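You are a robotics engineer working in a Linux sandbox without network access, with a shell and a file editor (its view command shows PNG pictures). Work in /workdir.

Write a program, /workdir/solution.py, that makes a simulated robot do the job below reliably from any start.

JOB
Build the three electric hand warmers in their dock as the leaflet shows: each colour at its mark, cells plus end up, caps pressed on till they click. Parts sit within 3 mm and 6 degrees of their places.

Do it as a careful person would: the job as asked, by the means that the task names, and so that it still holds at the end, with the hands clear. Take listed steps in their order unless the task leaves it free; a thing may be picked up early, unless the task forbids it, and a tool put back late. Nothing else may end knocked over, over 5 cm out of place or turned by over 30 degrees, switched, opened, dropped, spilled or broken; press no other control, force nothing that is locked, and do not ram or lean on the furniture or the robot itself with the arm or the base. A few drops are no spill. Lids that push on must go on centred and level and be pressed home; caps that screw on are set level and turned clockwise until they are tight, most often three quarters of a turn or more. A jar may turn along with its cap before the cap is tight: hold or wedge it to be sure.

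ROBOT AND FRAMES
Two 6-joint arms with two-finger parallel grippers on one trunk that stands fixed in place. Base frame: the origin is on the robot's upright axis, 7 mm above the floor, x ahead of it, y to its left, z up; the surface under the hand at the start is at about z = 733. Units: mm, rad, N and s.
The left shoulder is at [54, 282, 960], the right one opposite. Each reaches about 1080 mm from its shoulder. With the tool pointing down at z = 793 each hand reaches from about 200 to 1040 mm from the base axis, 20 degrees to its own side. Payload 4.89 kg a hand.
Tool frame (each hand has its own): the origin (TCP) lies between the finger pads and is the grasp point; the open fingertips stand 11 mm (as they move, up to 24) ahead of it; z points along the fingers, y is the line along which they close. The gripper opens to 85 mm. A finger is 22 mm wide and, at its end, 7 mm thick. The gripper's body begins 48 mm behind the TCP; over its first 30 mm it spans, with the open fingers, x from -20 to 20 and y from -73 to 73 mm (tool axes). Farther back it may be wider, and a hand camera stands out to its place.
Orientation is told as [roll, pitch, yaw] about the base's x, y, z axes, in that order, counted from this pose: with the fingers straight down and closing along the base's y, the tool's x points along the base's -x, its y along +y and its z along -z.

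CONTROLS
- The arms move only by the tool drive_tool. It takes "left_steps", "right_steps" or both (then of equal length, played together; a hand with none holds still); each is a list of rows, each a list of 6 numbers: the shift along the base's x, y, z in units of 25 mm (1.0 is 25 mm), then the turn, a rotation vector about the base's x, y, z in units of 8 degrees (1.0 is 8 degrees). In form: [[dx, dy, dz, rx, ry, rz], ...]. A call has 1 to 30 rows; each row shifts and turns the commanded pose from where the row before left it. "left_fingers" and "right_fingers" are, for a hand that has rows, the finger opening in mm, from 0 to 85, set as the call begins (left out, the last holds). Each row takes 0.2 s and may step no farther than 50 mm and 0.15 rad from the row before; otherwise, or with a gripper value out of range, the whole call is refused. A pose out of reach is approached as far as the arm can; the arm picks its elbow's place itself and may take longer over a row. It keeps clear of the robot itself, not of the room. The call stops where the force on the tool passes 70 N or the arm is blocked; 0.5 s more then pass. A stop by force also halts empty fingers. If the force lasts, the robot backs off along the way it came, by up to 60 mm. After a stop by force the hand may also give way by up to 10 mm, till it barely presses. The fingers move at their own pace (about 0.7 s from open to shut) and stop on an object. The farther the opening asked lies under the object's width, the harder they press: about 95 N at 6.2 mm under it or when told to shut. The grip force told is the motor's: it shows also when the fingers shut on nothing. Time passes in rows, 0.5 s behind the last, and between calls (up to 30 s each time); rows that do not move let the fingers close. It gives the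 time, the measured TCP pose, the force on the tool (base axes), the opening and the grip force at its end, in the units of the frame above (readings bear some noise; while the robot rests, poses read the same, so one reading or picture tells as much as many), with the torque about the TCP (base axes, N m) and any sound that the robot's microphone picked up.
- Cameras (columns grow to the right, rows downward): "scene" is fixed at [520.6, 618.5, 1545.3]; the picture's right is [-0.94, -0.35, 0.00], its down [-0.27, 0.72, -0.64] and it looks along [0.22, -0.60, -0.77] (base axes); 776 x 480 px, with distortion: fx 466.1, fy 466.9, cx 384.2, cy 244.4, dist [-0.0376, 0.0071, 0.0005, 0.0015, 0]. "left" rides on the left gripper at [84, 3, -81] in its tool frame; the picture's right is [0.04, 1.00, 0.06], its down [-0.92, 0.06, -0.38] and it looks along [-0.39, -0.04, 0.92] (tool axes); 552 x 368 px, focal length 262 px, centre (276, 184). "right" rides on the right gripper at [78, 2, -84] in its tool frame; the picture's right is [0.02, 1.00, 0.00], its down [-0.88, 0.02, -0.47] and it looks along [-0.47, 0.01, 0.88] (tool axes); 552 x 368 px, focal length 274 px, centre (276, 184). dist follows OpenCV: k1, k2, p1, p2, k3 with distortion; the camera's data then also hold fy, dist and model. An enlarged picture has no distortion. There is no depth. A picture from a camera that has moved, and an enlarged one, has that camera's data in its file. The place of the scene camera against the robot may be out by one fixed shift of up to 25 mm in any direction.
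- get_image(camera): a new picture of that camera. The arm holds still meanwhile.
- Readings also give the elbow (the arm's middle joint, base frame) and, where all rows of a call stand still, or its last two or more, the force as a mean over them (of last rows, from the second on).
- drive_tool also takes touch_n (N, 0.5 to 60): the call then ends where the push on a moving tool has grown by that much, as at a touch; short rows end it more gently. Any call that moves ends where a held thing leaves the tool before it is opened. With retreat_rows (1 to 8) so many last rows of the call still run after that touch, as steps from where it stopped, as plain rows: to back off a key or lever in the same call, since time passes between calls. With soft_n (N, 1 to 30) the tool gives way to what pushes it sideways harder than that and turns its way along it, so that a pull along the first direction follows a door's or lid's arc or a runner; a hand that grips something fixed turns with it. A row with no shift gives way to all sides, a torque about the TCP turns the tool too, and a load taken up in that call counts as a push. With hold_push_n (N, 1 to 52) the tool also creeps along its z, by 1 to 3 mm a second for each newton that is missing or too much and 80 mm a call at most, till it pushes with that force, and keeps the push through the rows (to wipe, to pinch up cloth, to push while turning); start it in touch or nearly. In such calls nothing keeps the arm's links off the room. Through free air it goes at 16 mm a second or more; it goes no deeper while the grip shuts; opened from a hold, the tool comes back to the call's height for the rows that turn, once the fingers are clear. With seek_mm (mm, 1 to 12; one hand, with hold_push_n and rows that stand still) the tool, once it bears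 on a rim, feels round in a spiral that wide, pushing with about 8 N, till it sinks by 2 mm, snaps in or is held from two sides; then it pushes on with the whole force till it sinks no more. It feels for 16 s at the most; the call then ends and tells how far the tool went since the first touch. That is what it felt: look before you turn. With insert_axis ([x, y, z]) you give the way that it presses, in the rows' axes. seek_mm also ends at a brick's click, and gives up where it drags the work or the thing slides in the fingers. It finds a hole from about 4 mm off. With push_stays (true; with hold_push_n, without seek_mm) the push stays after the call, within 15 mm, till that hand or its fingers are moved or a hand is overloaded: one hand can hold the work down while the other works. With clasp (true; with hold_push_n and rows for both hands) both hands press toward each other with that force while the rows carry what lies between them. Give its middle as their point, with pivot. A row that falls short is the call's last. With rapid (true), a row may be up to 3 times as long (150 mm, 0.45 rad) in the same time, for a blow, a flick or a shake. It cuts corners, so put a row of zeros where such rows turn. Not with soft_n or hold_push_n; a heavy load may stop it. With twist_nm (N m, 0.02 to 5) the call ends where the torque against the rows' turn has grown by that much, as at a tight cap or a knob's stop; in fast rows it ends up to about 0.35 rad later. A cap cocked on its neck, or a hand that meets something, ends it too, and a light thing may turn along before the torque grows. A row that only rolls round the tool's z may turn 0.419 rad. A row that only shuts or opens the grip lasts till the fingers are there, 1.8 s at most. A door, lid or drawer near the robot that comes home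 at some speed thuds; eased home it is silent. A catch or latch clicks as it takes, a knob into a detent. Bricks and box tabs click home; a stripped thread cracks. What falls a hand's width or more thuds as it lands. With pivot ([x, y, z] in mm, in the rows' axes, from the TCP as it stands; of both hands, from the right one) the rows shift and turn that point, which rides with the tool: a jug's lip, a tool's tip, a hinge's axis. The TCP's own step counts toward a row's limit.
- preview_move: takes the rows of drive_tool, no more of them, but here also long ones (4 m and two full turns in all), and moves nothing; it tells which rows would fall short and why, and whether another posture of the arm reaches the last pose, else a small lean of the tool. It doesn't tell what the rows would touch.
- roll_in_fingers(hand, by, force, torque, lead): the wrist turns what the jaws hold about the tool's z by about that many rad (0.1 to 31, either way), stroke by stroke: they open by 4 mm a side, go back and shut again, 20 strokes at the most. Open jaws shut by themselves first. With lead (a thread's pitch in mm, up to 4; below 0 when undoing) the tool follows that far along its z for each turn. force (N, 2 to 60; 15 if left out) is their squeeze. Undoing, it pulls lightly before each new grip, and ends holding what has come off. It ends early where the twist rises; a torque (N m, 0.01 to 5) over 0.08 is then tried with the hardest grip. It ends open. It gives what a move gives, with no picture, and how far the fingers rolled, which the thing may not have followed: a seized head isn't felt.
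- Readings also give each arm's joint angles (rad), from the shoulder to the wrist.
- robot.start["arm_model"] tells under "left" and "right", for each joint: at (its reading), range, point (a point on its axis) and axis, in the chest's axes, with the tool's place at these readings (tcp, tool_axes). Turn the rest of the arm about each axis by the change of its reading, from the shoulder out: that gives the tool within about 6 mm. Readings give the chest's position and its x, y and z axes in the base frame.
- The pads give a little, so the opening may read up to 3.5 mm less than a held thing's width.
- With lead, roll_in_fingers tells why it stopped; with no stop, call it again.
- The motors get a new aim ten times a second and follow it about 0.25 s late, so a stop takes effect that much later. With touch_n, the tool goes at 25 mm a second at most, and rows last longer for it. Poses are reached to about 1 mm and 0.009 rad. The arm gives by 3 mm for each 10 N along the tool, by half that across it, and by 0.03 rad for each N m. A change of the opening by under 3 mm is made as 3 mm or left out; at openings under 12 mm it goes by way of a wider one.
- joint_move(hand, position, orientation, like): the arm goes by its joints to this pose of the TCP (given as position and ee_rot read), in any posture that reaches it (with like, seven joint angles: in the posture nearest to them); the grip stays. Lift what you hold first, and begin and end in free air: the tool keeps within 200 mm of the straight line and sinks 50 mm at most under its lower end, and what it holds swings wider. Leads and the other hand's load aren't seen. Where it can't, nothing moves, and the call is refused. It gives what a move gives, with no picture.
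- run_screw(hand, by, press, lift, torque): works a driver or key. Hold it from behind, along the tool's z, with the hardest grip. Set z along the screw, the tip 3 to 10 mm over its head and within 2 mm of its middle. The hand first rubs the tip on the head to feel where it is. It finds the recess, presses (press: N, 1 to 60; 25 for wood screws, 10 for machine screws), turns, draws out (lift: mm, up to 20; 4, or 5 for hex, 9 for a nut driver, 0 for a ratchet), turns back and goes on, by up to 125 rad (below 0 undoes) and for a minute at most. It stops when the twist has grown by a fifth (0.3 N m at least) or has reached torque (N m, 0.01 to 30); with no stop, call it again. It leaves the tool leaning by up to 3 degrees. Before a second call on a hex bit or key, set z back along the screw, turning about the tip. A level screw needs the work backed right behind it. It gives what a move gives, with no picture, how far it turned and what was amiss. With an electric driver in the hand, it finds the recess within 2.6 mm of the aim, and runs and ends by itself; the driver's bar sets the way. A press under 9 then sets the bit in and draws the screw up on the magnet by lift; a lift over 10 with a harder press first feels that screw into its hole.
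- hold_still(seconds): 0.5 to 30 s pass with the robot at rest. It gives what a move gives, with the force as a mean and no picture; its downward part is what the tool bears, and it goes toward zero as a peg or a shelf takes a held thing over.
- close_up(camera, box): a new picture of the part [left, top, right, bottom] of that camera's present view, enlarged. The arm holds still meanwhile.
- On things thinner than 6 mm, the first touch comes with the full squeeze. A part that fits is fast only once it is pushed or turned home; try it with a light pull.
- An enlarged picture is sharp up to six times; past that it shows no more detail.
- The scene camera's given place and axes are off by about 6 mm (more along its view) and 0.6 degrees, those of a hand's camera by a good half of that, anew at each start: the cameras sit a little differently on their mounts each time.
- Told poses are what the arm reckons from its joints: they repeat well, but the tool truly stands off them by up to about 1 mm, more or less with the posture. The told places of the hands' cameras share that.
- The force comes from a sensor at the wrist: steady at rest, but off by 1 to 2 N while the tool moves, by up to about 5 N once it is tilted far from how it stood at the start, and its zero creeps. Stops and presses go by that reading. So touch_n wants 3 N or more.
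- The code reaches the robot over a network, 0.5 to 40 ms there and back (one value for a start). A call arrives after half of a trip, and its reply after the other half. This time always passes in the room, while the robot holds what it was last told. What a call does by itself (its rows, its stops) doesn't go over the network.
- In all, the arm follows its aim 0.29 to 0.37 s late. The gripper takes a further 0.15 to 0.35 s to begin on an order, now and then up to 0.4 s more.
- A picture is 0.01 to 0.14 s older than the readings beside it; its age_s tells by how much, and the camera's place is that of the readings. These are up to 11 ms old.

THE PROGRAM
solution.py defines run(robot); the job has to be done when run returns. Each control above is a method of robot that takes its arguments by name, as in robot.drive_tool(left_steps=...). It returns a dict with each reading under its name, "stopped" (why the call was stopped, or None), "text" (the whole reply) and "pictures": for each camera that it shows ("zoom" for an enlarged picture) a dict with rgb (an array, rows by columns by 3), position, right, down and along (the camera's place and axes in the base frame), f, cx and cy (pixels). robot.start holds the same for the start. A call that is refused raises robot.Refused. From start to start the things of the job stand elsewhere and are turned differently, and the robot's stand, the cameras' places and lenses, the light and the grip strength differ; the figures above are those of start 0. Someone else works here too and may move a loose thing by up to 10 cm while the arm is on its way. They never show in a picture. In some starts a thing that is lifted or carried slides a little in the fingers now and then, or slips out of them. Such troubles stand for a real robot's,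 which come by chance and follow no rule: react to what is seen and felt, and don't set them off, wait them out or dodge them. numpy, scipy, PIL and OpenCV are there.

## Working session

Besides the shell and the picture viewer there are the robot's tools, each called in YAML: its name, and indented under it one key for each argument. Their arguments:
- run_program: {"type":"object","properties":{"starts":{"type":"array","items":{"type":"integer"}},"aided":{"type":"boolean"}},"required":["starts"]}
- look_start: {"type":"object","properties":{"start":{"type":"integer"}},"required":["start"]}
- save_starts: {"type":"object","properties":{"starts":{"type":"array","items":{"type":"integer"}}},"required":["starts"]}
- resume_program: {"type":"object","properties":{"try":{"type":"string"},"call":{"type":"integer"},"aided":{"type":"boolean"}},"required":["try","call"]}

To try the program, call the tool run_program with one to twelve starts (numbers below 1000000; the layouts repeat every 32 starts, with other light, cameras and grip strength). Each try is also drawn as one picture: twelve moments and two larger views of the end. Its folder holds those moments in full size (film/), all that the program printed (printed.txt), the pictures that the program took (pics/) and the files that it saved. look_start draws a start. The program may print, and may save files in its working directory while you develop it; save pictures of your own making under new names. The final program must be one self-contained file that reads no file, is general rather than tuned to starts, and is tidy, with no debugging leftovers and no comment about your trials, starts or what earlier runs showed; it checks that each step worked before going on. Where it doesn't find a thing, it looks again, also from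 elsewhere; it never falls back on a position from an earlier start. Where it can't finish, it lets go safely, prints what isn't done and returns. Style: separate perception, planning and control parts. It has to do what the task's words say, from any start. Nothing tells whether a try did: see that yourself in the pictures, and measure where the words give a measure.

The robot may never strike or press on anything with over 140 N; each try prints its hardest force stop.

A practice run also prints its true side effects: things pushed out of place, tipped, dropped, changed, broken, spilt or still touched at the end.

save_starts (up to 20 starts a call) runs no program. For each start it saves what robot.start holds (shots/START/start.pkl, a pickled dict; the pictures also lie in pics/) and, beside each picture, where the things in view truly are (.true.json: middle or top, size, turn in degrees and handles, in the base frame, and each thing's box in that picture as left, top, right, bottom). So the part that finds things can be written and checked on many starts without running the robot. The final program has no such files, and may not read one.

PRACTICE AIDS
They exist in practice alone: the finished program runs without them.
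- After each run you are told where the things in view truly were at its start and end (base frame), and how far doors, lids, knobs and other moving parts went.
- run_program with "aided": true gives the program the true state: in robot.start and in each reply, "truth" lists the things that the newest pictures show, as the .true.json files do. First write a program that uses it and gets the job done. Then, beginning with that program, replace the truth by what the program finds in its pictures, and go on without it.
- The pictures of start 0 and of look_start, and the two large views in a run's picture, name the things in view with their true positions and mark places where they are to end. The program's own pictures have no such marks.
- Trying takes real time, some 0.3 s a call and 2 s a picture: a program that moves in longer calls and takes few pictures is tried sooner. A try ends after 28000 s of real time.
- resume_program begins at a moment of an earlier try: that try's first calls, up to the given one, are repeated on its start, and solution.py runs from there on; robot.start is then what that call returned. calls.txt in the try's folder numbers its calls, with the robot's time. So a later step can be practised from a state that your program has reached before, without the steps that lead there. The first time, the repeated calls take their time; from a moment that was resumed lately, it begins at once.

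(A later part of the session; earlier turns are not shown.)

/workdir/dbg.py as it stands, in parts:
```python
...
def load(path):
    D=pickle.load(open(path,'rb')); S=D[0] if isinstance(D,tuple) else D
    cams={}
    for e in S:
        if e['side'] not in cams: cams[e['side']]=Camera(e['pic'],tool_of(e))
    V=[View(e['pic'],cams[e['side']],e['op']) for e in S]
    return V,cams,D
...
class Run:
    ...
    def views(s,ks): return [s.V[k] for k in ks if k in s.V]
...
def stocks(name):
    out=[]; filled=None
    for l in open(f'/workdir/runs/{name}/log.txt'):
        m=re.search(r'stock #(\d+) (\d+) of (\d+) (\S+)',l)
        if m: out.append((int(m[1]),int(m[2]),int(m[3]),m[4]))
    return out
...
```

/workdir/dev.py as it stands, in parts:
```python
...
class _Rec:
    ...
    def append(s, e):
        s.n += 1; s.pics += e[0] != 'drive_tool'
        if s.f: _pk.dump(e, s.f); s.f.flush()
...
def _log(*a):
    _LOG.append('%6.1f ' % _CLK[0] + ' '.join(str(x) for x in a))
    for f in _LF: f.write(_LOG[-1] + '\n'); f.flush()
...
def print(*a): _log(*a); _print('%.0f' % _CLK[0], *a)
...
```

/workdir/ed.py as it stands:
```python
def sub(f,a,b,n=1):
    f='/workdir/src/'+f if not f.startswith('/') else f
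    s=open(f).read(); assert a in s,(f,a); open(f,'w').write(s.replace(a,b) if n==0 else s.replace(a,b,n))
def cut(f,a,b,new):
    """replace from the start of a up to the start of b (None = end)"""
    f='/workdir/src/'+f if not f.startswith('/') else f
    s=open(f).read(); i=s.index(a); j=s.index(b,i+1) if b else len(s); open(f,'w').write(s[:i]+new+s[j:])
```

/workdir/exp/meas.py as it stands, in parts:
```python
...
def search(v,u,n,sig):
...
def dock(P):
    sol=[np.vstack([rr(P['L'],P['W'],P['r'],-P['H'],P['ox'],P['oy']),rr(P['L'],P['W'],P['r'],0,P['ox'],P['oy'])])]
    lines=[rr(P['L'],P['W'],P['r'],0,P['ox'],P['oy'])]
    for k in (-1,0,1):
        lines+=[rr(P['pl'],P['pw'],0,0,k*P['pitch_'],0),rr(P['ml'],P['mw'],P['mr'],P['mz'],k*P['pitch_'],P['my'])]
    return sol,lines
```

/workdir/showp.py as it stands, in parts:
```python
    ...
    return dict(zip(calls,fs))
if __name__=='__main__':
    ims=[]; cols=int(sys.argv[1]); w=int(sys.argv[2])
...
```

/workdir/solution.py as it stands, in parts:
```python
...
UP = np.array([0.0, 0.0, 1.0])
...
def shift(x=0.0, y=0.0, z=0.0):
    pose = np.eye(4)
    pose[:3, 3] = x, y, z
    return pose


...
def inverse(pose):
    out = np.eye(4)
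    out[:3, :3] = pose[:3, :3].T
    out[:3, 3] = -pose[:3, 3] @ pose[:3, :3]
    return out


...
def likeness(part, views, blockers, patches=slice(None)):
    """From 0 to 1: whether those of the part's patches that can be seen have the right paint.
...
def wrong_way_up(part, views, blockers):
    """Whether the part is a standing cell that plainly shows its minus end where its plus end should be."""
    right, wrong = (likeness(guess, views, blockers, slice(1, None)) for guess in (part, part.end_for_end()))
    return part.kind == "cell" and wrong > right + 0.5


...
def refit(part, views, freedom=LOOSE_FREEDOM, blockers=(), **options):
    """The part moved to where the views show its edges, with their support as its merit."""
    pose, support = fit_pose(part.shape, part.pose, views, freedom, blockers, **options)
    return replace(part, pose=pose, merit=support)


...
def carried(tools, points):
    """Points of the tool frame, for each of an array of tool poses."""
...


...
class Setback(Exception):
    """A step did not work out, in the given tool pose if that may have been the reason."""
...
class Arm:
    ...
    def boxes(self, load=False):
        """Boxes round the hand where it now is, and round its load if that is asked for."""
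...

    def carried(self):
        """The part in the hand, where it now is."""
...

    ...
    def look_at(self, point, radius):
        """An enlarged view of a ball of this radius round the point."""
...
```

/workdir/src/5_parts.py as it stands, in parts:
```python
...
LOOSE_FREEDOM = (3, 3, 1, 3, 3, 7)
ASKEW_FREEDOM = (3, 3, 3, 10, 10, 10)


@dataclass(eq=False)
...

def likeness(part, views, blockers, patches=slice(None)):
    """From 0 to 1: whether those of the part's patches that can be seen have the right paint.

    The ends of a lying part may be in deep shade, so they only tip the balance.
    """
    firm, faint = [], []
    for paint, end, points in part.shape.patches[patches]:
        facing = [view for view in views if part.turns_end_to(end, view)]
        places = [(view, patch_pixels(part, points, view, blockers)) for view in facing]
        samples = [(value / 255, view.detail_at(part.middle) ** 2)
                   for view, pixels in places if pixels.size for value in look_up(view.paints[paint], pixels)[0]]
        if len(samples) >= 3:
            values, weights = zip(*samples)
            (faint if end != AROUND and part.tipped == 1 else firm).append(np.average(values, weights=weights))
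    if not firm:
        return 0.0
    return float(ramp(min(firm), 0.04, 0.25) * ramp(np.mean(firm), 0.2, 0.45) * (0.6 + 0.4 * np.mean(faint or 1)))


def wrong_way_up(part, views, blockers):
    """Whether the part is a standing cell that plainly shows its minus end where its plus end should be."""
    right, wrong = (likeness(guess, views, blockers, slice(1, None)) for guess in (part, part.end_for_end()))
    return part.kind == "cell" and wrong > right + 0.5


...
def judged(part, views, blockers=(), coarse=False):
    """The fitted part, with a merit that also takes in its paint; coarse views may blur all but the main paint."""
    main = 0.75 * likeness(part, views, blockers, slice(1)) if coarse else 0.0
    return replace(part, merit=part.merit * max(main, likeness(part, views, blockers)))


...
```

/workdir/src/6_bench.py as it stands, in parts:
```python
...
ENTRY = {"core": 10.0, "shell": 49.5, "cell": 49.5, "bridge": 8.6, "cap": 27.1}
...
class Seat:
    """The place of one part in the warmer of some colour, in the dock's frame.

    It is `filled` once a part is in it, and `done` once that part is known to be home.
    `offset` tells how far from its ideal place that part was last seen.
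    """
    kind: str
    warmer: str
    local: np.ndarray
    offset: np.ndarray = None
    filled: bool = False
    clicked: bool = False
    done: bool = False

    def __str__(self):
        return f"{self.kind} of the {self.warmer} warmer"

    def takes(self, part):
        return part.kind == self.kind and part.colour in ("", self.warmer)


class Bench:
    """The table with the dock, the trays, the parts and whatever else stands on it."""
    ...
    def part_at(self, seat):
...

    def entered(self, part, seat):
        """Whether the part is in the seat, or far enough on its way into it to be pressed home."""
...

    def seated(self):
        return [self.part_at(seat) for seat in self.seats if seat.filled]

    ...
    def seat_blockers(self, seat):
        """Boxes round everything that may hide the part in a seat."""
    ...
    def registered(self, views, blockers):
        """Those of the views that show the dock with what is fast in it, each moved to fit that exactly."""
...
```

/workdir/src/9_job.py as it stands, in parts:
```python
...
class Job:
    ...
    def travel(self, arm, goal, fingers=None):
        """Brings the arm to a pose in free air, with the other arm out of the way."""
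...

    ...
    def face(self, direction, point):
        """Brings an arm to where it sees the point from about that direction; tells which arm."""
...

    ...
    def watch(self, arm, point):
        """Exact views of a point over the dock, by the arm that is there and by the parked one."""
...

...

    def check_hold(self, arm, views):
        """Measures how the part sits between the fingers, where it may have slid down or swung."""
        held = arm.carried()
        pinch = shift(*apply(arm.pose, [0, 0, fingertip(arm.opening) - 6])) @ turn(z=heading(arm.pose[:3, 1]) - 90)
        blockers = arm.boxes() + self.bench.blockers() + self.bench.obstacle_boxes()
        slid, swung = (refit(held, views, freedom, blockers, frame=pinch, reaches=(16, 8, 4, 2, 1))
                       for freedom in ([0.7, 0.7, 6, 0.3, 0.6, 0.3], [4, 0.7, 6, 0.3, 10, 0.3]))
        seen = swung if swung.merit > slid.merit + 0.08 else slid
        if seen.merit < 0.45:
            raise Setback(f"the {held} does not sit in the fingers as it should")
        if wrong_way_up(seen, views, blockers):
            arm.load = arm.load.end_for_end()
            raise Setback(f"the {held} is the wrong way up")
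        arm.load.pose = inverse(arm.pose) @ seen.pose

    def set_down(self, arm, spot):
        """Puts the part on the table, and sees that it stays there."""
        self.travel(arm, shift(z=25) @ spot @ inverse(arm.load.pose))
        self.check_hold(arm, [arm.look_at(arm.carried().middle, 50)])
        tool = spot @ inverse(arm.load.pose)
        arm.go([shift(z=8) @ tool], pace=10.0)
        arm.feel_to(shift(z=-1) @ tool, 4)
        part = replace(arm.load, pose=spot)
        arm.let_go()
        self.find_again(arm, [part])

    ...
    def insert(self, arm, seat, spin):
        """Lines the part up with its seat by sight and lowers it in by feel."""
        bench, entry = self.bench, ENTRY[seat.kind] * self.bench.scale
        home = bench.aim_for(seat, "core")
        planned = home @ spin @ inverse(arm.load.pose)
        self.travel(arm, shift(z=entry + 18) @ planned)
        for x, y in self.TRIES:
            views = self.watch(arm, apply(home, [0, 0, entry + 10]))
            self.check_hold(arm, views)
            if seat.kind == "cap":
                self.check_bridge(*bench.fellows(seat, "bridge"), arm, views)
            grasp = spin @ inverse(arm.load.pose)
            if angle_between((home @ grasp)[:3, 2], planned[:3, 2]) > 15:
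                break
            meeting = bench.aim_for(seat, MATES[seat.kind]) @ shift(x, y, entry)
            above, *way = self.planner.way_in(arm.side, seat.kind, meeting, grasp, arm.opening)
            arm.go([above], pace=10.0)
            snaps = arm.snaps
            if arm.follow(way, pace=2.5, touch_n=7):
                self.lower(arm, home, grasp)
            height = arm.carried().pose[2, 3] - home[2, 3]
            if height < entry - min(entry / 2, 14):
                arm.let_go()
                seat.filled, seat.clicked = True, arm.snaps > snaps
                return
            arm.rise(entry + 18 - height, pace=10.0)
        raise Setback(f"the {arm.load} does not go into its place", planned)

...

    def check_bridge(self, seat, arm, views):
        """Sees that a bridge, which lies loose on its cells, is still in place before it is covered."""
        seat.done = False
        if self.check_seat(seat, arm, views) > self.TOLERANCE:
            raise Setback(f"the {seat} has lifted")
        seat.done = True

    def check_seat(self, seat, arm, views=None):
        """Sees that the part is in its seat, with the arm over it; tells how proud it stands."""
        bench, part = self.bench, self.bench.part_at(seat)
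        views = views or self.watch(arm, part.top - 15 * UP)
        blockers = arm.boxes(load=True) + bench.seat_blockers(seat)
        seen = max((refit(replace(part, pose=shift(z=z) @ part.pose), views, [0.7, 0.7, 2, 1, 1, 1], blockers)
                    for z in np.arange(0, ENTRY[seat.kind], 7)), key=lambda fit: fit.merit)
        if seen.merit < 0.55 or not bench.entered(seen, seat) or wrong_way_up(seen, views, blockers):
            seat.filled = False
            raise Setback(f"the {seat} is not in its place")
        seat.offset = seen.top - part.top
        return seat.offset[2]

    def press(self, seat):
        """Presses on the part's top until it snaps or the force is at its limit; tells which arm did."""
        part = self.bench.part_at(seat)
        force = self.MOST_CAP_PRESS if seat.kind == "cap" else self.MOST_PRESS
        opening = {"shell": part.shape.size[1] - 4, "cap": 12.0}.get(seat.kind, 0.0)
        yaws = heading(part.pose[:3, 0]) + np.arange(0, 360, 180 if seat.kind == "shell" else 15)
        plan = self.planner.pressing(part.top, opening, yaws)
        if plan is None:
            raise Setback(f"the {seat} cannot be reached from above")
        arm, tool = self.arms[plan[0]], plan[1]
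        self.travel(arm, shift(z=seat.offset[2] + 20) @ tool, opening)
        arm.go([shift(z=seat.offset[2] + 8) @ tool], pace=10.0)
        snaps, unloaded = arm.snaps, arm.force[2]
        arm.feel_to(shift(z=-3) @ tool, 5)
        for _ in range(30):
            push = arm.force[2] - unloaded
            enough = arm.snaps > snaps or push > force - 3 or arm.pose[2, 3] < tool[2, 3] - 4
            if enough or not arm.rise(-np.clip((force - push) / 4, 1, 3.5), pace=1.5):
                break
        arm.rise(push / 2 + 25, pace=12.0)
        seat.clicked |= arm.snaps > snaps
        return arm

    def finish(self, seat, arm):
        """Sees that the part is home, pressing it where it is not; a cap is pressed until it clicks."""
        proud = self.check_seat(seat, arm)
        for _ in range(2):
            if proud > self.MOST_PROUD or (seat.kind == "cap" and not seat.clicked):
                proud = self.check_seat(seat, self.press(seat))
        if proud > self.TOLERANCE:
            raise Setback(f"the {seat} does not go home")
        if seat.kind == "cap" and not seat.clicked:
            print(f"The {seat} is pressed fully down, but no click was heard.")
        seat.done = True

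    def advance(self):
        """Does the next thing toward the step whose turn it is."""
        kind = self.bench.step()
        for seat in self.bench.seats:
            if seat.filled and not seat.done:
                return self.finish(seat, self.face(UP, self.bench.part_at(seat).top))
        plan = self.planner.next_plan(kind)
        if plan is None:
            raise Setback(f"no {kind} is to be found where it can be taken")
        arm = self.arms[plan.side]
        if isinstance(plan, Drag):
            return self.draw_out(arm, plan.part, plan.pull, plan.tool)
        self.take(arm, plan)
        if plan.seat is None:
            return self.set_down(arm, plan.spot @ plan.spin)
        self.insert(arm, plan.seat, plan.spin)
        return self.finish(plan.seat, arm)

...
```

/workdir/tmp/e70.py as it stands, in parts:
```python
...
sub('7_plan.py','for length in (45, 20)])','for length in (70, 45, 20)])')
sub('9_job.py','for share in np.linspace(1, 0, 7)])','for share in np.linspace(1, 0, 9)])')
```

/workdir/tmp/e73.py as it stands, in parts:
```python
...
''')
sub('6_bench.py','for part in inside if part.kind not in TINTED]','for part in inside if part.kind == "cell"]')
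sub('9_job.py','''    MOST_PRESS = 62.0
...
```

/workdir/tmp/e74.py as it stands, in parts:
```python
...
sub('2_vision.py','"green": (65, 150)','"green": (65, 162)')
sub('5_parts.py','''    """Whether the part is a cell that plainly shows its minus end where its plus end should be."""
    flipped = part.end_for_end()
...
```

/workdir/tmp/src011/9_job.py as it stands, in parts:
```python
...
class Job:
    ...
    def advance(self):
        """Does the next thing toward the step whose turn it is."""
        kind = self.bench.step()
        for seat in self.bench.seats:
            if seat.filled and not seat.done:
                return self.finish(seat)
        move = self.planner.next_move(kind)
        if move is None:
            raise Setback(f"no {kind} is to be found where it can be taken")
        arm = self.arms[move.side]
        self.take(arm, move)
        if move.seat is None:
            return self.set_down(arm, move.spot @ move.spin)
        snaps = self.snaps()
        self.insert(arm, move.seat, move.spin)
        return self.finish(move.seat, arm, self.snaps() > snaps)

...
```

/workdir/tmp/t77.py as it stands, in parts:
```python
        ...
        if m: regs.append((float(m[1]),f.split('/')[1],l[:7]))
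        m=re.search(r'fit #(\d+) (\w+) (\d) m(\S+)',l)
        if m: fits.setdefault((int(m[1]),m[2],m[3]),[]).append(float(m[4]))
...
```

```bash
cd /workdir && cp solution.py tmp/solution_029.py && cat > tmp/e78.py <<'E'
from ed import *
sub('6_bench.py','''    `offset` tells how far from its ideal place that part was last seen.
''','''    `offset` tells how far from its ideal place that part was last seen, and `doubted`
    whether it has since seemed to be out of place.
''')
sub('6_bench.py','''    done: bool = False

''','''    done: bool = False
    doubted: bool = False

''')
sub('6_bench.py','''    def seated(self):
''','''    def offset_in(self, seat, views, blockers):
        """How far from its ideal place the views show the seat's part; None if they do not show it in there."""
        part, blockers = self.part_at(seat), blockers + self.seat_blockers(seat)
        seen = max((refit(replace(part, pose=shift(z=z) @ part.pose), views, [0.7, 0.7, 2, 1, 1, 1], blockers)
                    for z in np.arange(0, ENTRY[seat.kind], 7)), key=lambda fit: fit.merit)
        there = seen.merit > 0.55 and self.entered(seen, seat) and not wrong_way_up(seen, views, blockers)
        return seen.top - part.top if there else None

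    def seated(self):
''')
sub('9_job.py','''            if seat.kind == "cap":
                self.check_bridge''','''            if seat.kind == "cap" and len(views) > 1:
                self.check_bridge''')
cut('9_job.py','    def check_bridge(','    def press(','''    def check_bridge(self, seat, arm, views):
        """Sees that a bridge, which lies loose on its cells, is still in place before it is covered.

        The cap hides much of it, so a doubt that a closer look has settled is not raised again.
        """
        offset = self.bench.offset_in(seat, views, arm.boxes(load=True))
        if not seat.doubted and (offset is None or offset[2] > self.TOLERANCE):
            seat.done, seat.doubted = False, True
            raise Setback(f"the {seat} seems to have shifted")

    def check_seat(self, seat, over=None):
        """Tells how proud the seat's part stands, as seen by the arm that is over it or else from either side."""
        bench, top = self.bench, self.bench.part_at(seat).top
        beside = (self.face(UP + slant * bench.dock[:3, 1], top) for slant in (0.6, -0.6))
        for arm in itertools.chain([over] if over else [], beside):
            seat.offset = bench.offset_in(seat, self.watch(arm, top - 15 * UP), arm.boxes())
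            if seat.offset is not None:
                return seat.offset[2]
        seat.filled = False
        raise Setback(f"the {seat} is not in its place")

''')
sub('9_job.py','''    def finish(self, seat, arm):''','''    def finish(self, seat, over=None):''')
sub('9_job.py','''proud = self.check_seat(seat, arm)''','''proud = self.check_seat(seat, over)''')
sub('9_job.py','''self.finish(seat, self.face(UP, self.bench.part_at(seat).top))''','''self.finish(seat)''')
sub('9_job.py','''    def check_hold(self, arm, views):
        """Measures how the part sits between the fingers, where it may have slid down or swung."""''','''    def check_hold(self, arm, views, goal):
        """Measures how the part sits between the fingers, where it may have slid down or swung on its way to a goal."""''')
sub('9_job.py','''in the fingers as it should")''','''in the fingers as it should", goal)''')
sub('9_job.py','''        self.travel(arm, shift(z=25) @ spot @ inverse(arm.load.pose))
        self.check_hold(arm, [arm.look_at(arm.carried().middle, 50)])
''','''        planned = spot @ inverse(arm.load.pose)
        self.travel(arm, shift(z=25) @ planned)
        self.check_hold(arm, [arm.look_at(arm.carried().middle, 50)], planned)
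''')
sub('9_job.py','''self.check_hold(arm, views)''','''self.check_hold(arm, views, planned)''')
E
./py tmp/e78.py; cat ed.py; awk 'length>120 {print FILENAME":"FNR": "$0}' src/*.py; sed -n '/def check_bridge/,/def press/p' src/9_job.py; cat > tmp/t79.py <<'E'
from dbg import *
import glob,multiprocessing as mp
def merit(b,seat,views,bl):
    part=b.part_at(seat); bl=bl+b.seat_blockers(seat)
    seen=max((refit(replace(part,pose=shift(z=z)@part.pose),views,[.7,.7,2,1,1,1],bl) for z in np.arange(0,ENTRY[seat.kind],7)),key=lambda f:f.merit)
    return round(seen.merit,2),round((seen.top-part.top)[2],1),round(likeness(seen,views,bl),2)
def one(name):
    r=Run(name); b=r.bench; out=[]; b.obstacles=[o for o in b.obstacles if o[0,2]>b.table+120]
    for l in open(f'runs/{name}/log.txt'):
        m=re.search(r"MOVE.*'(\w+ of the \w+ warmer)'",l)
        if m: cur=m[1]
        m=re.search(r'fit #(\d+)',l)
        if m: k=int(m[1])
        if 'SEAT' in l and cur:
            V=r.views([k-1,k]); bl=list(V[0].gripper); seats=[s for s in b.seats if str(s)==cur and not s.filled]; cur=None
            seats[0].filled=True; V=b.registered(V,bl); seats[0].filled=False
            ms=[merit(b,s,V,bl) for s in seats]; i=int(np.argmax([m[0] for m in ms])); s=seats[i]
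            out.append(('there '+s.kind,ms[i],merit(b,s,V[:1],bl))); s.filled=s.done=True
            nxt=next((o for o in b.seats if o.warmer==s.warmer and not o.filled),None)
            if nxt: out.append(('empty '+nxt.kind,merit(b,nxt,V,bl),merit(b,nxt,V[:1],bl)))
    return out
if __name__=='__main__':
    names=[p.split('/')[1] for p in sorted(glob.glob('runs/02[68]*/rec.pkl'))]
    with mp.Pool(2,maxtasksperchild=1) as P: A=sum(P.map(one,names,1),[])
    for k in sorted({a[0] for a in A}):
        for j,t in ((1,'both'),(2,'own ')):
            v=sorted([tuple(map(float,a[j])) for a in A if a[0]==k],reverse=k[0]=='e'); print(k,t,len(v),v[:6],'like',min(x[2] for x in v),max(x[2] for x in v))
E
timeout 570 ./py tmp/t79.py
```

```text
def sub(f,a,b,n=1):
    f='/workdir/src/'+f if not f.startswith('/') else f
    s=open(f).read(); assert a in s,(f,a); open(f,'w').write(s.replace(a,b) if n==0 else s.replace(a,b,n))
def cut(f,a,b,new):
    """replace from the start of a up to the start of b (None = end)"""
    f='/workdir/src/'+f if not f.startswith('/') else f
    s=open(f).read(); i=s.index(a); j=s.index(b,i+1) if b else len(s); open(f,'w').write(s[:i]+new+s[j:])
    def check_bridge(self, seat, arm, views):
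        """Sees that a bridge, which lies loose on its cells, is still in place before it is covered.

        The cap hides much of it, so a doubt that a closer look has settled is not raised again.
        """
        offset = self.bench.offset_in(seat, views, arm.boxes(load=True))
        if not seat.doubted and (offset is None or offset[2] > self.TOLERANCE):
            seat.done, seat.doubted = False, True
            raise Setback(f"the {seat} seems to have shifted")

    def check_seat(self, seat, over=None):
        """Tells how proud the seat's part stands, as seen by the arm that is over it or else from either side."""
        bench, top = self.bench, self.bench.part_at(seat).top
        beside = (self.face(UP + slant * bench.dock[:3, 1], top) for slant in (0.6, -0.6))
        for arm in itertools.chain([over] if over else [], beside):
            seat.offset = bench.offset_in(seat, self.watch(arm, top - 15 * UP), arm.boxes())
            if seat.offset is not None:
                return seat.offset[2]
        seat.filled = False
        raise Setback(f"the {seat} is not in its place")

    def press(self, seat):
empty bridge both 36 [(0.48, -5.7, 0.0), (0.48, -6.1, 0.0), (0.47, -5.9, 0.0), (0.46, -0.9, 0.54), (0.46, -5.7, 0.0), (0.45, -6.0, 0.0)] like 0.0 0.85
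empty bridge own  36 [(0.53, 6.4, 1.0), (0.51, -2.3, 0.98), (0.5, -2.2, 0.0), (0.49, -0.3, 0.86), (0.48, -0.0, 0.77), (0.47, -0.0, 0.75)] like 0.0 1.0
empty cap both 36 [(0.41, 23.7, 0.09), (0.39, -0.1, 0.26), (0.37, 9.0, 0.0), (0.36, 14.7, 0.0), (0.36, 6.8, 0.0), (0.36, 1.3, 0.0)] like 0.0 0.33
empty cap own  36 [(0.47, 6.8, 0.0), (0.46, 1.1, 0.14), (0.45, 0.3, 0.03), (0.43, 24.1, 0.12), (0.42, -0.6, 0.07), (0.41, -1.6, 0.16)] like 0.0 0.72
empty cell both 72 [(0.46, 9.3, 0.23), (0.45, 35.7, 0.0), (0.45, 7.2, 0.62), (0.43, 49.4, 0.0), (0.38, 42.0, 0.0), (0.37, 46.4, 0.0)] like 0.0 0.62
empty cell own  72 [(0.8, 42.0, 0.0), (0.8, 42.0, 0.0), (0.79, 35.0, 0.0), (0.78, 42.0, 0.0), (0.75, 42.0, 0.0), (0.57, 49.0, 0.0)] like 0.0 1.0
empty shell both 36 [(0.53, 5.5, 0.0), (0.44, 5.4, 0.0), (0.42, 4.8, 0.0), (0.41, 5.1, 0.0), (0.41, 5.0, 0.0), (0.41, 4.9, 0.0)] like 0.0 0.06
empty shell own  36 [(0.53, 4.4, 0.0), (0.48, 10.8, 0.0), (0.46, 26.5, 0.0), (0.46, 14.7, 0.0), (0.46, 3.6, 0.29), (0.44, 11.9, 0.0)] like 0.0 0.29
there bridge both 36 [(0.71, 1.0, 1.0), (0.78, 0.5, 1.0), (0.81, 0.3, 1.0), (0.81, 0.7, 1.0), (0.82, 0.4, 1.0), (0.83, 0.2, 1.0)] like 1.0 1.0
there bridge own  36 [(0.91, 1.3, 1.0), (0.92, 0.7, 1.0), (0.92, 1.1, 1.0), (0.93, 0.8, 1.0), (0.93, 0.9, 1.0), (0.94, 0.2, 1.0)] like 1.0 1.0
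there cap both 36 [(0.23, 0.6, 0.0), (0.23, 21.9, 1.0), (0.26, 0.4, 0.0), (0.27, 0.2, 0.0), (0.27, 26.5, 0.0), (0.28, 0.2, 0.0)] like 0.0 1.0
there cap own  36 [(0.22, 20.5, 0.0), (0.22, 20.7, 0.0), (0.23, 5.0, 0.0), (0.24, -0.2, 0.0), (0.24, 0.2, 0.0), (0.24, 0.5, 0.0)] like 0.0 1.0
there cell both 72 [(0.65, 0.2, 1.0), (0.68, -0.3, 1.0), (0.68, -0.1, 1.0), (0.69, -0.4, 1.0), (0.7, -0.2, 1.0), (0.71, 0.4, 1.0)] like 1.0 1.0
there cell own  72 [(0.78, 0.7, 1.0), (0.8, 0.9, 1.0), (0.82, 0.8, 1.0), (0.85, 0.9, 1.0), (0.85, 1.4, 1.0), (0.85, 1.4, 1.0)] like 0.69 1.0
there core both 36 [(0.68, 0.5, 1.0), (0.69, 0.7, 1.0), (0.72, 0.3, 1.0), (0.73, 0.2, 1.0), (0.75, 0.4, 1.0), (0.76, 0.1, 1.0)] like 1.0 1.0
there core own  36 [(0.76, 0.0, 1.0), (0.81, -0.5, 1.0), (0.81, 0.3, 1.0), (0.82, 0.8, 1.0), (0.83, 0.4, 1.0), (0.83, 0.6, 1.0)] like 1.0 1.0
there shell both 36 [(0.76, -0.0, 1.0), (0.77, -0.4, 1.0), (0.78, -0.1, 1.0), (0.78, -0.0, 1.0), (0.8, 0.5, 1.0), (0.81, 0.2, 1.0)] like 1.0 1.0
there shell own  36 [(0.86, -0.1, 1.0), (0.88, -0.2, 1.0), (0.89, -0.8, 1.0), (0.9, -0.1, 1.0), (0.91, -0.5, 1.0), (0.91, 0.0, 1.0)] like 1.0 1.0
```

```bash
cd /workdir && cat > tmp/e80.py <<'E'
from ed import *
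cut('6_bench.py','''        seen = max((refit(replace(part, pose=shift(z=z)''','''        return seen.top - part.top if''','''        fits = [refit(replace(part, pose=shift(z=z) @ part.pose), views, [0.7, 0.7, 2, 1, 1, 1], blockers)
                for z in np.arange(0, ENTRY[seat.kind], 7)]
        seen = max((fit for fit in fits if fit.merit > 0.55 and likeness(fit, views, blockers, MAIN_PATCH) > 0.5),
                   key=lambda fit: fit.merit, default=None)
        there = seen and self.entered(seen, seat) and not wrong_way_up(seen, views, blockers)
''')
sub('5_parts.py','''ASKEW_FREEDOM = (3, 3, 3, 10, 10, 10)
''','''ASKEW_FREEDOM = (3, 3, 3, 10, 10, 10)
ALL_PATCHES, MAIN_PATCH, END_PATCHES = slice(None), slice(1), slice(1, None)
''')
sub('5_parts.py','patches=slice(None)):','patches=ALL_PATCHES):')
sub('5_parts.py','blockers, slice(1, None))','blockers, END_PATCHES)')
sub('5_parts.py','blockers, slice(1))','blockers, MAIN_PATCH)')
E
./py tmp/e80.py; cat > doubt.py <<'E'

# ---- harness: the first look at some seats is made to fail ----
_oi = Bench.offset_in; _SEEN = set()
def _failing(b, seat, views, blockers):
    r = _oi(b, seat, views, blockers); key = (seat.kind, seat.done)
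    _log('   OFFSET', seat, len(views), r)
    if key not in _SEEN: _SEEN.add(key); _log('   (made to fail)'); return None
    return r
Bench.offset_in = _failing
E
python3 build.py dev.py doubt.py; awk 'length>120 {print FILENAME":"FNR": "$0}' src/*.py; python3 tmp/unused.py
```

```text
unused def run
unused local __init__ level
unused local __init__ level
undefined top self
```

run_program:
  starts: [22,71,147,70]
  aided: true

```text
start 22: the program ran to its end; ended at 1112 s after 758 calls; force stops 0; side effects: none; picture: runs/030_start22/film.png
truly, at the start (base frame, mm): pink heater core middle [855.0, 385.0, 774.0], turned -61.0 degrees; pink metal shell middle [684.0, 326.0, 765.0], turned -33.0 degrees; rechargeable cell middle [961.0, -252.0, 773.0], turned -35.0 degrees; rechargeable cell middle [938.0, -314.0, 773.0], turned -17.0 degrees; contact bridge middle [800.0, -259.0, 746.0], turned -83.0 degrees; teal heater core middle [870.0, 313.0, 772.0], turned 179.0 degrees; teal metal shell middle [798.0, 363.0, 762.0], turned 71.0 degrees; rechargeable cell middle [999.0, -422.0, 773.0], turned 156.0 degrees; rechargeable cell middle [880.0, -243.0, 773.0], turned 149.0 degrees; contact bridge middle [809.0, -392.0, 746.0], turned 44.0 degrees; purple heater core middle [828.0, 222.0, 772.0], turned 139.0 degrees; purple metal shell middle [769.0, 300.0, 762.0], turned 46.0 degrees; rechargeable cell middle [860.0, -324.0, 773.0], turned -121.0 degrees; rechargeable cell middle [864.0, -384.0, 773.0], turned 126.0 degrees; contact bridge middle [727.0, -408.0, 740.0], turned -137.0 degrees; pink warmer cap middle [778.0, 202.0, 758.0], turned 116.0 degrees
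truly, at the end (base frame, mm): pink heater core middle [865.0, 72.0, 780.0], turned 74.0 degrees; pink metal shell middle [865.0, 72.0, 784.0], turned -106.0 degrees; teal heater core middle [840.0, -12.0, 780.0], turned 73.0 degrees; teal metal shell middle [840.0, -13.0, 784.0], turned 73.0 degrees; contact bridge middle [865.0, 72.0, 828.0], turned 73.0 degrees; purple heater core middle [815.0, -96.0, 780.0], turned 73.0 degrees; purple metal shell middle [815.0, -97.0, 784.0], turned -107.0 degrees; contact bridge middle [815.0, -96.0, 828.0], turned -106.0 degrees; pink warmer cap middle [865.0, 72.0, 825.0], turned -107.0 degrees; teal warmer cap middle [840.0, -12.0, 825.0], turned 73.0 degrees; purple warmer cap middle [815.0, -96.0, 825.0], turned -106.0 degrees; lid middle [600.0, -275.0, 943.0], turned -27.0 degrees; water bottle middle [600.0, -275.0, 839.0], turned -27.0 degrees; pen pot middle [653.0, -571.0, 782.0], turned -161.0 degrees
391 Setback: the cell slipped out of the fingers.
725 Setback: the bridge of the teal warmer seems to have shifted.
916 Setback: the bridge of the pink warmer seems to have shifted.
1112 All three warmers are built.
calls 759 pics 337

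start 71: the program ran to its end; ended at 1145 s after 769 calls; force stops 0; side effects: none; picture: runs/030_start71/film.png
truly, at the start (base frame, mm): pink heater core middle [934.0, 140.0, 784.0], turned -45.0 degrees; pink metal shell middle [876.0, 290.0, 775.0], turned 136.0 degrees; rechargeable cell middle [873.0, -331.0, 784.0], turned -160.0 degrees; rechargeable cell middle [885.0, -406.0, 784.0], turned 149.0 degrees; contact bridge middle [687.0, -418.0, 761.0], turned 51.0 degrees; teal heater core middle [872.0, 144.0, 784.0], turned -7.0 degrees; teal metal shell middle [802.0, 194.0, 775.0], turned -103.0 degrees; rechargeable cell middle [907.0, -482.0, 779.0], turned 80.0 degrees; rechargeable cell middle [810.0, -316.0, 784.0], turned 170.0 degrees; contact bridge middle [730.0, -288.0, 761.0], turned -20.0 degrees; purple heater core middle [943.0, 240.0, 784.0], turned -10.0 degrees; purple metal shell middle [868.0, 199.0, 775.0], turned 10.0 degrees; rechargeable cell middle [794.0, -384.0, 784.0], turned 121.0 degrees; rechargeable cell middle [779.0, -451.0, 784.0], turned -95.0 degrees; contact bridge middle [635.0, -235.0, 755.0], turned -18.0 degrees; pink warmer cap middle [790.0, 328.0, 770.0], turned 89.0 degrees
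truly, at the end (base frame, mm): pink heater core middle [891.0, -29.0, 791.0], turned -137.0 degrees; pink metal shell middle [891.0, -29.0, 795.0], turned 43.0 degrees; contact bridge middle [891.0, -29.0, 834.0], turned -136.0 degrees; teal heater core middle [835.0, -83.0, 791.0], turned 43.0 degrees; teal metal shell middle [835.0, -83.0, 795.0], turned -137.0 degrees; contact bridge middle [835.0, -82.0, 834.0], turned 43.0 degrees; purple heater core middle [777.0, -137.0, 791.0], turned 43.0 degrees; purple metal shell middle [778.0, -137.0, 795.0], turned -137.0 degrees; pink warmer cap middle [891.0, -29.0, 831.0], turned 43.0 degrees; teal warmer cap middle [835.0, -83.0, 831.0], turned -137.0 degrees; purple warmer cap middle [777.0, -137.0, 831.0], turned -137.0 degrees; glue stick middle [499.0, -400.0, 797.0], turned 148.0 degrees; mug middle [603.0, 422.0, 796.0], turned 44.0 degrees
289 Setback: the pink shell is no longer where it was.
861 Setback: the bridge of the teal warmer seems to have shifted.
1145 All three warmers are built.
calls 770 pics 313

start 147: the program ran to its end; ended at 1742 s after 1166 calls; force stops 0; side effects: none; picture: runs/030_start147/film.png
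truly, at the start (base frame, mm): pink heater core middle [915.0, 367.0, 770.0], turned -167.0 degrees; pink metal shell middle [960.0, 256.0, 760.0], turned -117.0 degrees; rechargeable cell middle [897.0, -232.0, 770.0], turned -148.0 degrees; rechargeable cell middle [850.0, -297.0, 770.0], turned -74.0 degrees; contact bridge middle [650.0, -187.0, 739.0], turned 97.0 degrees; teal heater core middle [848.0, 223.0, 770.0], turned 89.0 degrees; teal metal shell middle [986.0, 325.0, 760.0], turned 69.0 degrees; rechargeable cell middle [881.0, -463.0, 764.0], turned -128.0 degrees; rechargeable cell middle [803.0, -228.0, 770.0], turned -13.0 degrees; contact bridge middle [727.0, -265.0, 745.0], turned -178.0 degrees; purple heater core middle [873.0, 302.0, 770.0], turned -160.0 degrees; purple metal shell middle [914.0, 202.0, 760.0], turned 64.0 degrees; rechargeable cell middle [803.0, -273.0, 770.0], turned 54.0 degrees; rechargeable cell middle [768.0, -371.0, 770.0], turned 30.0 degrees; contact bridge middle [708.0, -348.0, 745.0], turned -114.0 degrees; pink warmer cap middle [832.0, 377.0, 755.0], turned 28.0 degrees
truly, at the end (base frame, mm): pink heater core middle [851.0, 42.0, 781.0], turned -96.0 degrees; pink metal shell middle [839.0, 33.0, 782.0], turned -70.0 degrees; rechargeable cell middle [839.0, 32.0, 770.0], turned 129.0 degrees; rechargeable cell middle [828.0, 24.0, 791.0], turned -52.0 degrees; contact bridge middle [776.0, -55.0, 739.0], turned -88.0 degrees; teal heater core middle [857.0, -19.0, 778.0], turned 82.0 degrees; teal metal shell middle [857.0, -20.0, 782.0], turned 82.0 degrees; contact bridge middle [844.0, -104.0, 824.0], turned -98.0 degrees; purple heater core middle [845.0, -104.0, 778.0], turned -98.0 degrees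; purple metal shell middle [845.0, -104.0, 782.0], turned 82.0 degrees; pink warmer cap middle [740.0, 67.0, 749.0], turned 21.0 degrees; teal warmer cap middle [857.0, -19.0, 821.0], turned -98.0 degrees; purple warmer cap middle [713.0, 268.0, 749.0], turned -32.0 degrees
451 Setback: the cell slipped out of the fingers.
688 Setback: the bridge of the teal warmer seems to have shifted.
882 Setback: the pink cap does not sit in the fingers as it should.
1032 Setback: not all parts are to be seen.
1169 Setback: not all parts are to be seen.
1285 Setback: no core is to be found where it can be taken.
1444 Setback: no core is to be found where it can be taken.
1571 Setback: no core is to be found where it can be taken.
1712 Setback: no core is to be found where it can be taken.
1742 Not done: core of the pink warmer, shell of the pink warmer, cell of the pink warmer, cell of the pink warmer, bridge of the pink warmer, cap of the pink warmer, cap of the purple warmer.
calls 1167 pics 564

start 70: the program ran to its end; ended at 1071 s after 783 calls; force stops 0; side effects: none; picture: runs/030_start70/film.png
truly, at the start (base frame, mm): pink heater core middle [912.0, 291.0, 768.0], turned 22.0 degrees; pink metal shell middle [849.0, 152.0, 759.0], turned 52.0 degrees; rechargeable cell middle [903.0, -305.0, 768.0], turned 23.0 degrees; rechargeable cell middle [904.0, -395.0, 768.0], turned -92.0 degrees; contact bridge middle [739.0, -273.0, 745.0], turned 78.0 degrees; teal heater core middle [947.0, 226.0, 768.0], turned -143.0 degrees; teal metal shell middle [773.0, 143.0, 761.0], turned -127.0 degrees; rechargeable cell middle [840.0, -506.0, 763.0], turned -30.0 degrees; rechargeable cell middle [812.0, -284.0, 768.0], turned -123.0 degrees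; contact bridge middle [606.0, -255.0, 739.0], turned -4.0 degrees; purple heater core middle [938.0, 157.0, 768.0], turned -60.0 degrees; purple metal shell middle [872.0, 229.0, 759.0], turned -138.0 degrees; rechargeable cell middle [845.0, -316.0, 768.0], turned 177.0 degrees; rechargeable cell middle [829.0, -405.0, 768.0], turned 63.0 degrees; contact bridge middle [749.0, -367.0, 745.0], turned -156.0 degrees; pink warmer cap middle [804.0, 272.0, 754.0], turned -13.0 degrees
truly, at the end (base frame, mm): pink heater core middle [785.0, -20.0, 775.0], turned -43.0 degrees; pink metal shell middle [785.0, -19.0, 779.0], turned 137.0 degrees; contact bridge middle [785.0, -20.0, 818.0], turned 137.0 degrees; teal heater core middle [842.0, -73.0, 775.0], turned 137.0 degrees; teal metal shell middle [842.0, -73.0, 779.0], turned -43.0 degrees; contact bridge middle [900.0, -126.0, 818.0], turned -43.0 degrees; purple heater core middle [900.0, -126.0, 775.0], turned -42.0 degrees; purple metal shell middle [899.0, -126.0, 779.0], turned 137.0 degrees; contact bridge middle [843.0, -73.0, 818.0], turned 137.0 degrees; pink warmer cap middle [785.0, -20.0, 815.0], turned -43.0 degrees; teal warmer cap middle [842.0, -73.0, 815.0], turned -42.0 degrees; purple warmer cap middle [900.0, -126.0, 815.0], turned -42.0 degrees
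168 Setback: the teal core slipped out of the fingers.
664 Setback: the bridge of the teal warmer seems to have shifted.
670 Setback: the teal cap slipped out of the fingers.
799 Setback: the pink cap is no longer where it was.
1071 All three warmers are built.
calls 784 pics 363
```

```bash
cd /workdir && awk '$1+0>670 && $1+0<1040 || /^   obst/' runs/030_start147/log.txt | cut -c1-250; echo; grep -A3 -B12 "pink warmer seems" runs/030_start22/log.txt | cut -c1-200; grep -h "OFFSET.*None" runs/030*/log.txt
```

```text
   obst [([606, 259], 75, 186), ([652, -188], 55, 150), ([714, 269], 85, 199), ([883, -464], 85, 52), ([1031, -354], 125, 94), ([1186, -378], 265, 148)]
   obst [([1033, -353], 125, 98)]
   obst [([1028, -355], 115, 86), ([1195, -375], 265, 293)]
 677.4    fit #476 cap 1 m0.93 d [0.7 1.3 0.7] [ 0.3  0.4 -0.5]
 687.6    reg 0.63 [-0.1  0.5 -0. ] [ 0.5  0.8  0.3  0.1 -0.1  0.1]
 687.6    reg 0.69 [-1.5  1.7  0.8] [-0.8  0.7 -2.3  0.1  0.  -0. ]
 687.6    fit #482 cap 2 m0.82 d [ 0.4 -1.5  0.3] [ 0.6  0.4 -0.2]
 687.6    fit #482 cap 2 m0.82 d [ 0.4 -1.5  0.3] [ 0.8  0.4 -0.2]
 687.6    fit #482 bridge 2 m0.75 d [ 0.6 -0.3  0.4] [ 0.  -0.   0.3]
 687.6    fit #482 bridge 2 m0.75 d [ 0.5 -0.2 -6.6] [0.  0.  0.4]
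 687.6    OFFSET bridge of the teal warmer 2 [ 0.5 -0.3  0.4]
 687.6    (made to fail)
 687.6 Setback: the bridge of the teal warmer seems to have shifted.
 697.1    #485 r [602.4  92.7 762.7] F [ 0.8 -0.4  1.2] op 30.0 46.7 ["stopped in row 11 (right hand): the force on the tool changed by as much as was asked; the commanded pose now lies on the row's li"]
 774.3 REVIEW [856.7 -19.6 755.3] -98.3 111111111111111000 2 6 cpu 4.0
 774.3 resting_candidates 17 cpu 3.2
 796.3 stock #567 3 of 3 111111111111111000 
   obst [([1030, -355], 115, 90)]
 804.8    reg 0.75 [-0.  -0.3  0.4] [ 1.4 -0.1 -0.4 -0.  -0.2 -0. ]
 804.8    reg 0.63 [-1.6 -1.8  0.6] [-0.6 -0.1 -2.5  0.   0.1  0.1]
 804.8    fit #570 bridge 2 m0.85 d [0.2 0.2 0.3] [-0.3 -0.2 -0.2]
 804.8    fit #570 bridge 2 m0.85 d [ 0.2  0.2 -6.6] [-0.3 -0.2 -0.2]
 804.8    OFFSET bridge of the teal warmer 2 [0.2 0.2 0.4]
 804.8    SEAT [0.2 0.2 0.4]
 804.8 MOVE #570 ('teal capU m0.82 [602.4  92.1 747.7] y44 t0', 'right', 'cost 1.6 w 30.2 tilt 8', 'cap of the teal warmer') cpu 0.5
 814.4    fit #573 cap 1 m0.94 d [0.4 0.5 0.2] [-0.   0.1 -0.1]
 823.7    reg 0.65 [-0.1  0.5 -0.1] [ 0.5  0.7  0.4  0.1 -0.1  0.1]
 823.7    reg 0.68 [-1.6  1.6  0.9] [-0.9  0.7 -2.4  0.1  0.  -0. ]
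 823.7    fit #579 cap 2 m0.81 d [ 0.1 -0.8 -0.5] [ 0.3  0.3 -0.1]
 823.7    fit #579 cap 2 m0.80 d [ 0.1 -0.8 -0.5] [ 0.4  0.2 -0.1]
 823.7    fit #579 bridge 2 m0.73 d [ 0.6 -0.4  0.3] [0.1 0.1 0.3]
 823.7    fit #579 bridge 2 m0.73 d [ 0.6 -0.4 -6.6] [0.1 0.2 0.3]
 823.7    OFFSET bridge of the teal warmer 2 [ 0.6 -0.4  0.4]
 832.9    reg 0.70 [-0.   0.1  0. ] [-1.1 -0.3 -0.  -0.1  0.2  0.3]
 832.9    reg 0.70 [-1.6  1.6  0.8] [-1.   0.2 -2.4  0.   0.1 -0.1]
 832.9    fit #586 cap 2 m0.80 d [-0.7 -0.2  1.2] [-0.1 -0.2 -0.6]
 832.9    fit #586 cap 2 m0.80 d [-0.7 -0.2 -5.8] [-0.1 -0.2 -0.6]
 832.9    OFFSET cap of the teal warmer 2 [-0.8 -0.2  1.2]
 832.9    (made to fail)
 841.9    reg 0.78 [ 0.6 -0.5  0.2] [ 1.9 -1.4 -0.6 -0.2 -0.2  0. ]
 841.9    reg 0.65 [-0.8 -1.6 -0.1] [-0.6 -1.  -1.5 -0.   0.  -0. ]
 841.9    fit #590 cap 2 m0.83 d [-0.7 -0.3  1. ] [-0.9  0.8  0.2]
 841.9    fit #590 cap 2 m0.83 d [-0.7 -0.3 -5.9] [-0.9  0.7  0.2]
 841.9    fit #590 cap 2 m0.41 d [-0.9 -0.1 -3.7] [-0.3 -1.4 -0.1]
 841.9    fit #590 cap 2 m0.33 d [-0.4 -0.2 -7. ] [-0.4 -1.7 -0.2]
 841.9    OFFSET cap of the teal warmer 2 [-0.5  0.   1. ]
 841.9    SEAT [-0.5  0.   1. ]
 853.6    #594 r [860.5 -18.1 865.1] F [ 0.8 -0.6  1.4] op 12.0 0.0 ["stopped in row 4 (right hand): the force on the tool changed by as much as was asked; the commanded pose now lies on the row's lin"]
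 858.0    #597 r [861.  -17.8 863.5] F [ 0.2 -0.9 15.7] op 12.0 0.1 ['heard: snap']
 859.4    reg 0.56 [-0.1 -0.1  0.3] [-0.5  1.2 -0.2  0.3  0.1  0.3]
 859.4    reg 0.67 [-1.6  1.4  0.5] [-1.2  0.  -2.1  0.   0.  -0.1]
 859.4    fit #600 cap 2 m0.66 d [-1.1  0.4  0.1] [ 0.5  0.5 -0.3]
 859.4    fit #600 cap 2 m0.66 d [-0.8  0.3 -6.7] [0.4 0.5 1.2]
 859.4    OFFSET cap of the teal warmer 2 [-0.9  0.3  0.1]
 859.4    SEAT [-0.9  0.3  0.1]
 859.4 MOVE #600 ('pink capU m0.85 [831.5 376.1 754. ] y28 t1', 'left', 'cost 1.8 w 30.2 tilt 8', 'cap of the pink warmer') cpu 0.3
 867.5    fit #603 cap 1 m0.91 d [0.2 0.8 0.1] [-0.1  0.1  0.2]
 877.8    #607 l [869.9  66.1 884.2] F [ 0.5 -0.3  6.5] op 30.0 46.2 []
 877.8    reg 0.52 [0.1 0.2 0.5] [ 1.2 -0.8 -0.5 -0.2 -0.3 -0.2]
 877.8    reg 0.44 [-1.1 -1.5  0.3] [-1.5 -0.3 -1.8  0.   0.1  0. ]
 877.8    fit #609 cap 1 m0.30 d [ 0.  -0.3  5.8] [-0.1 -0.2 -0. ]
 877.8    fit #609 cap 1 m0.48 d [-1.4 -5.5  0.7] [-9.9  1.6  0. ]
 879.3    #610 l [870.3  68.7 876.7] F [-0.1 -1.1 14.2] op 30.0 45.9 []
 880.4    #611 l [870.1  69.3 872.4] F [-0.1 -0.7  0.7] op 30.4 46.0 ["stopped in row 3 (left hand): the force on the tool changed by as much as was asked; the commanded pose now lies on the row's line"]
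 881.5    reg 0.54 [-0.1  0.1  0.1] [ 0.9 -0.2 -0.1 -0.  -0.3 -0.1]
 881.5    reg 0.46 [-0.7 -0.3 -0. ] [-0.6 -0.7 -0.6 -0.   0.1 -0.1]
 881.5    fit #614 cap 2 m0.32 d [-0.2  0.5  5.6] [ 0.2 -0.1 -0.1]
 881.5    fit #614 cap 2 m0.30 d [-0.2 -1.1  2.1] [-14.5   2.2   0. ]
 881.5 Setback: the pink cap does not sit in the fingers as it should.
 889.6    #617 l [720.2  68.7 793.9] F [-0.2 -1.2  0. ] op 30.0 45.3 ["stopped in row 4 (left hand): the force on the tool changed by as much as was asked; the commanded pose now lies on the row's line"]
 966.0 REVIEW [856.7 -19.6 755.3] -98.3 011011001111011010 2 6 cpu 2.6
 966.0 resting_candidates 34 cpu 6.1
 995.1 askew_candidates 20 cpu 16.4
1032.0 stock #714 4 of 7 011011001111011010 
   obst [([1030, -355], 125, 88)]
1032.0 Setback: not all parts are to be seen.
   obst [([1025, -354], 125, 65), ([1198, -381], 265, 289)]
   obst [([1028, -351], 125, 80), ([1180, -389], 265, 156)]
   obst [([1036, -354], 125, 106), ([1163, -359], 265, 17)]
   obst [([1028, -355], 115, 90), ([1173, -370], 265, 84)]
   obst [([1032, -355], 125, 88)]

 902.8    fit #617 cap 2 m0.64 d [-0.2  0.1 -6.5] [-0.2  0.2  0.1]
 902.8    OFFSET cap of the teal warmer 2 [ 0.3  0.  -0.1]
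 902.8    SEAT [ 0.3  0.  -0.1]
 902.8 MOVE #617 ('pink capU m0.79 [777.3 201.4 758.6] y116 t3', 'left', 'cost 1.8 w 31.1 tilt 8', 'cap of the pink warmer') cpu 0.3
 905.8    fit #619 cap 1 m0.90 d [ 0.8 -0.3 -0.5] [ 0.2 -0.  -0.2]
 916.2    reg 0.92 [-0.2  0.5  0.9] [ 1.5  1.3 -0.4  0.2 -0.2 -0.2]
 916.2    reg 0.60 [ 0.9 -1.1 -0.6] [-0.1  0.  -0.   0.  -0.1  0. ]
 916.2    fit #625 cap 2 m0.83 d [ 0.9 -0.5 -1.2] [-0.1  0.1 -0.1]
 916.2    fit #625 cap 2 m0.83 d [ 0.9 -0.6 -1.1] [-0.2  0.1 -0.1]
 916.2    fit #625 bridge 2 m0.36 d [ 0.2  0.1 -0.4] [ 0.  -0.   0.1]
 916.2    fit #625 bridge 2 m0.34 d [-0.  -0.7 -2.2] [ 0.  -0.1 -0. ]
 916.2    OFFSET bridge of the pink warmer 2 None
 916.2 Setback: the bridge of the pink warmer seems to have shifted.
 926.2    #628 l [540.3  50.6 765.3] F [ 0.3 -0.8  0.8] op 31.2 36.7 ["stopped in row 10 (left hand): the force on the tool changed by as much as was asked; the commanded pose now lies on the row's li
1002.8 REVIEW [839.6 -12.6 756.2] -106.8 111111111111111010 2 6 cpu 3.3
1002.8 resting_candidates 12 cpu 2.1
 576.8    OFFSET cell of the pink warmer 2 None
 916.2    OFFSET bridge of the pink warmer 2 None
1041.1    OFFSET bridge of the pink warmer 2 None
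```

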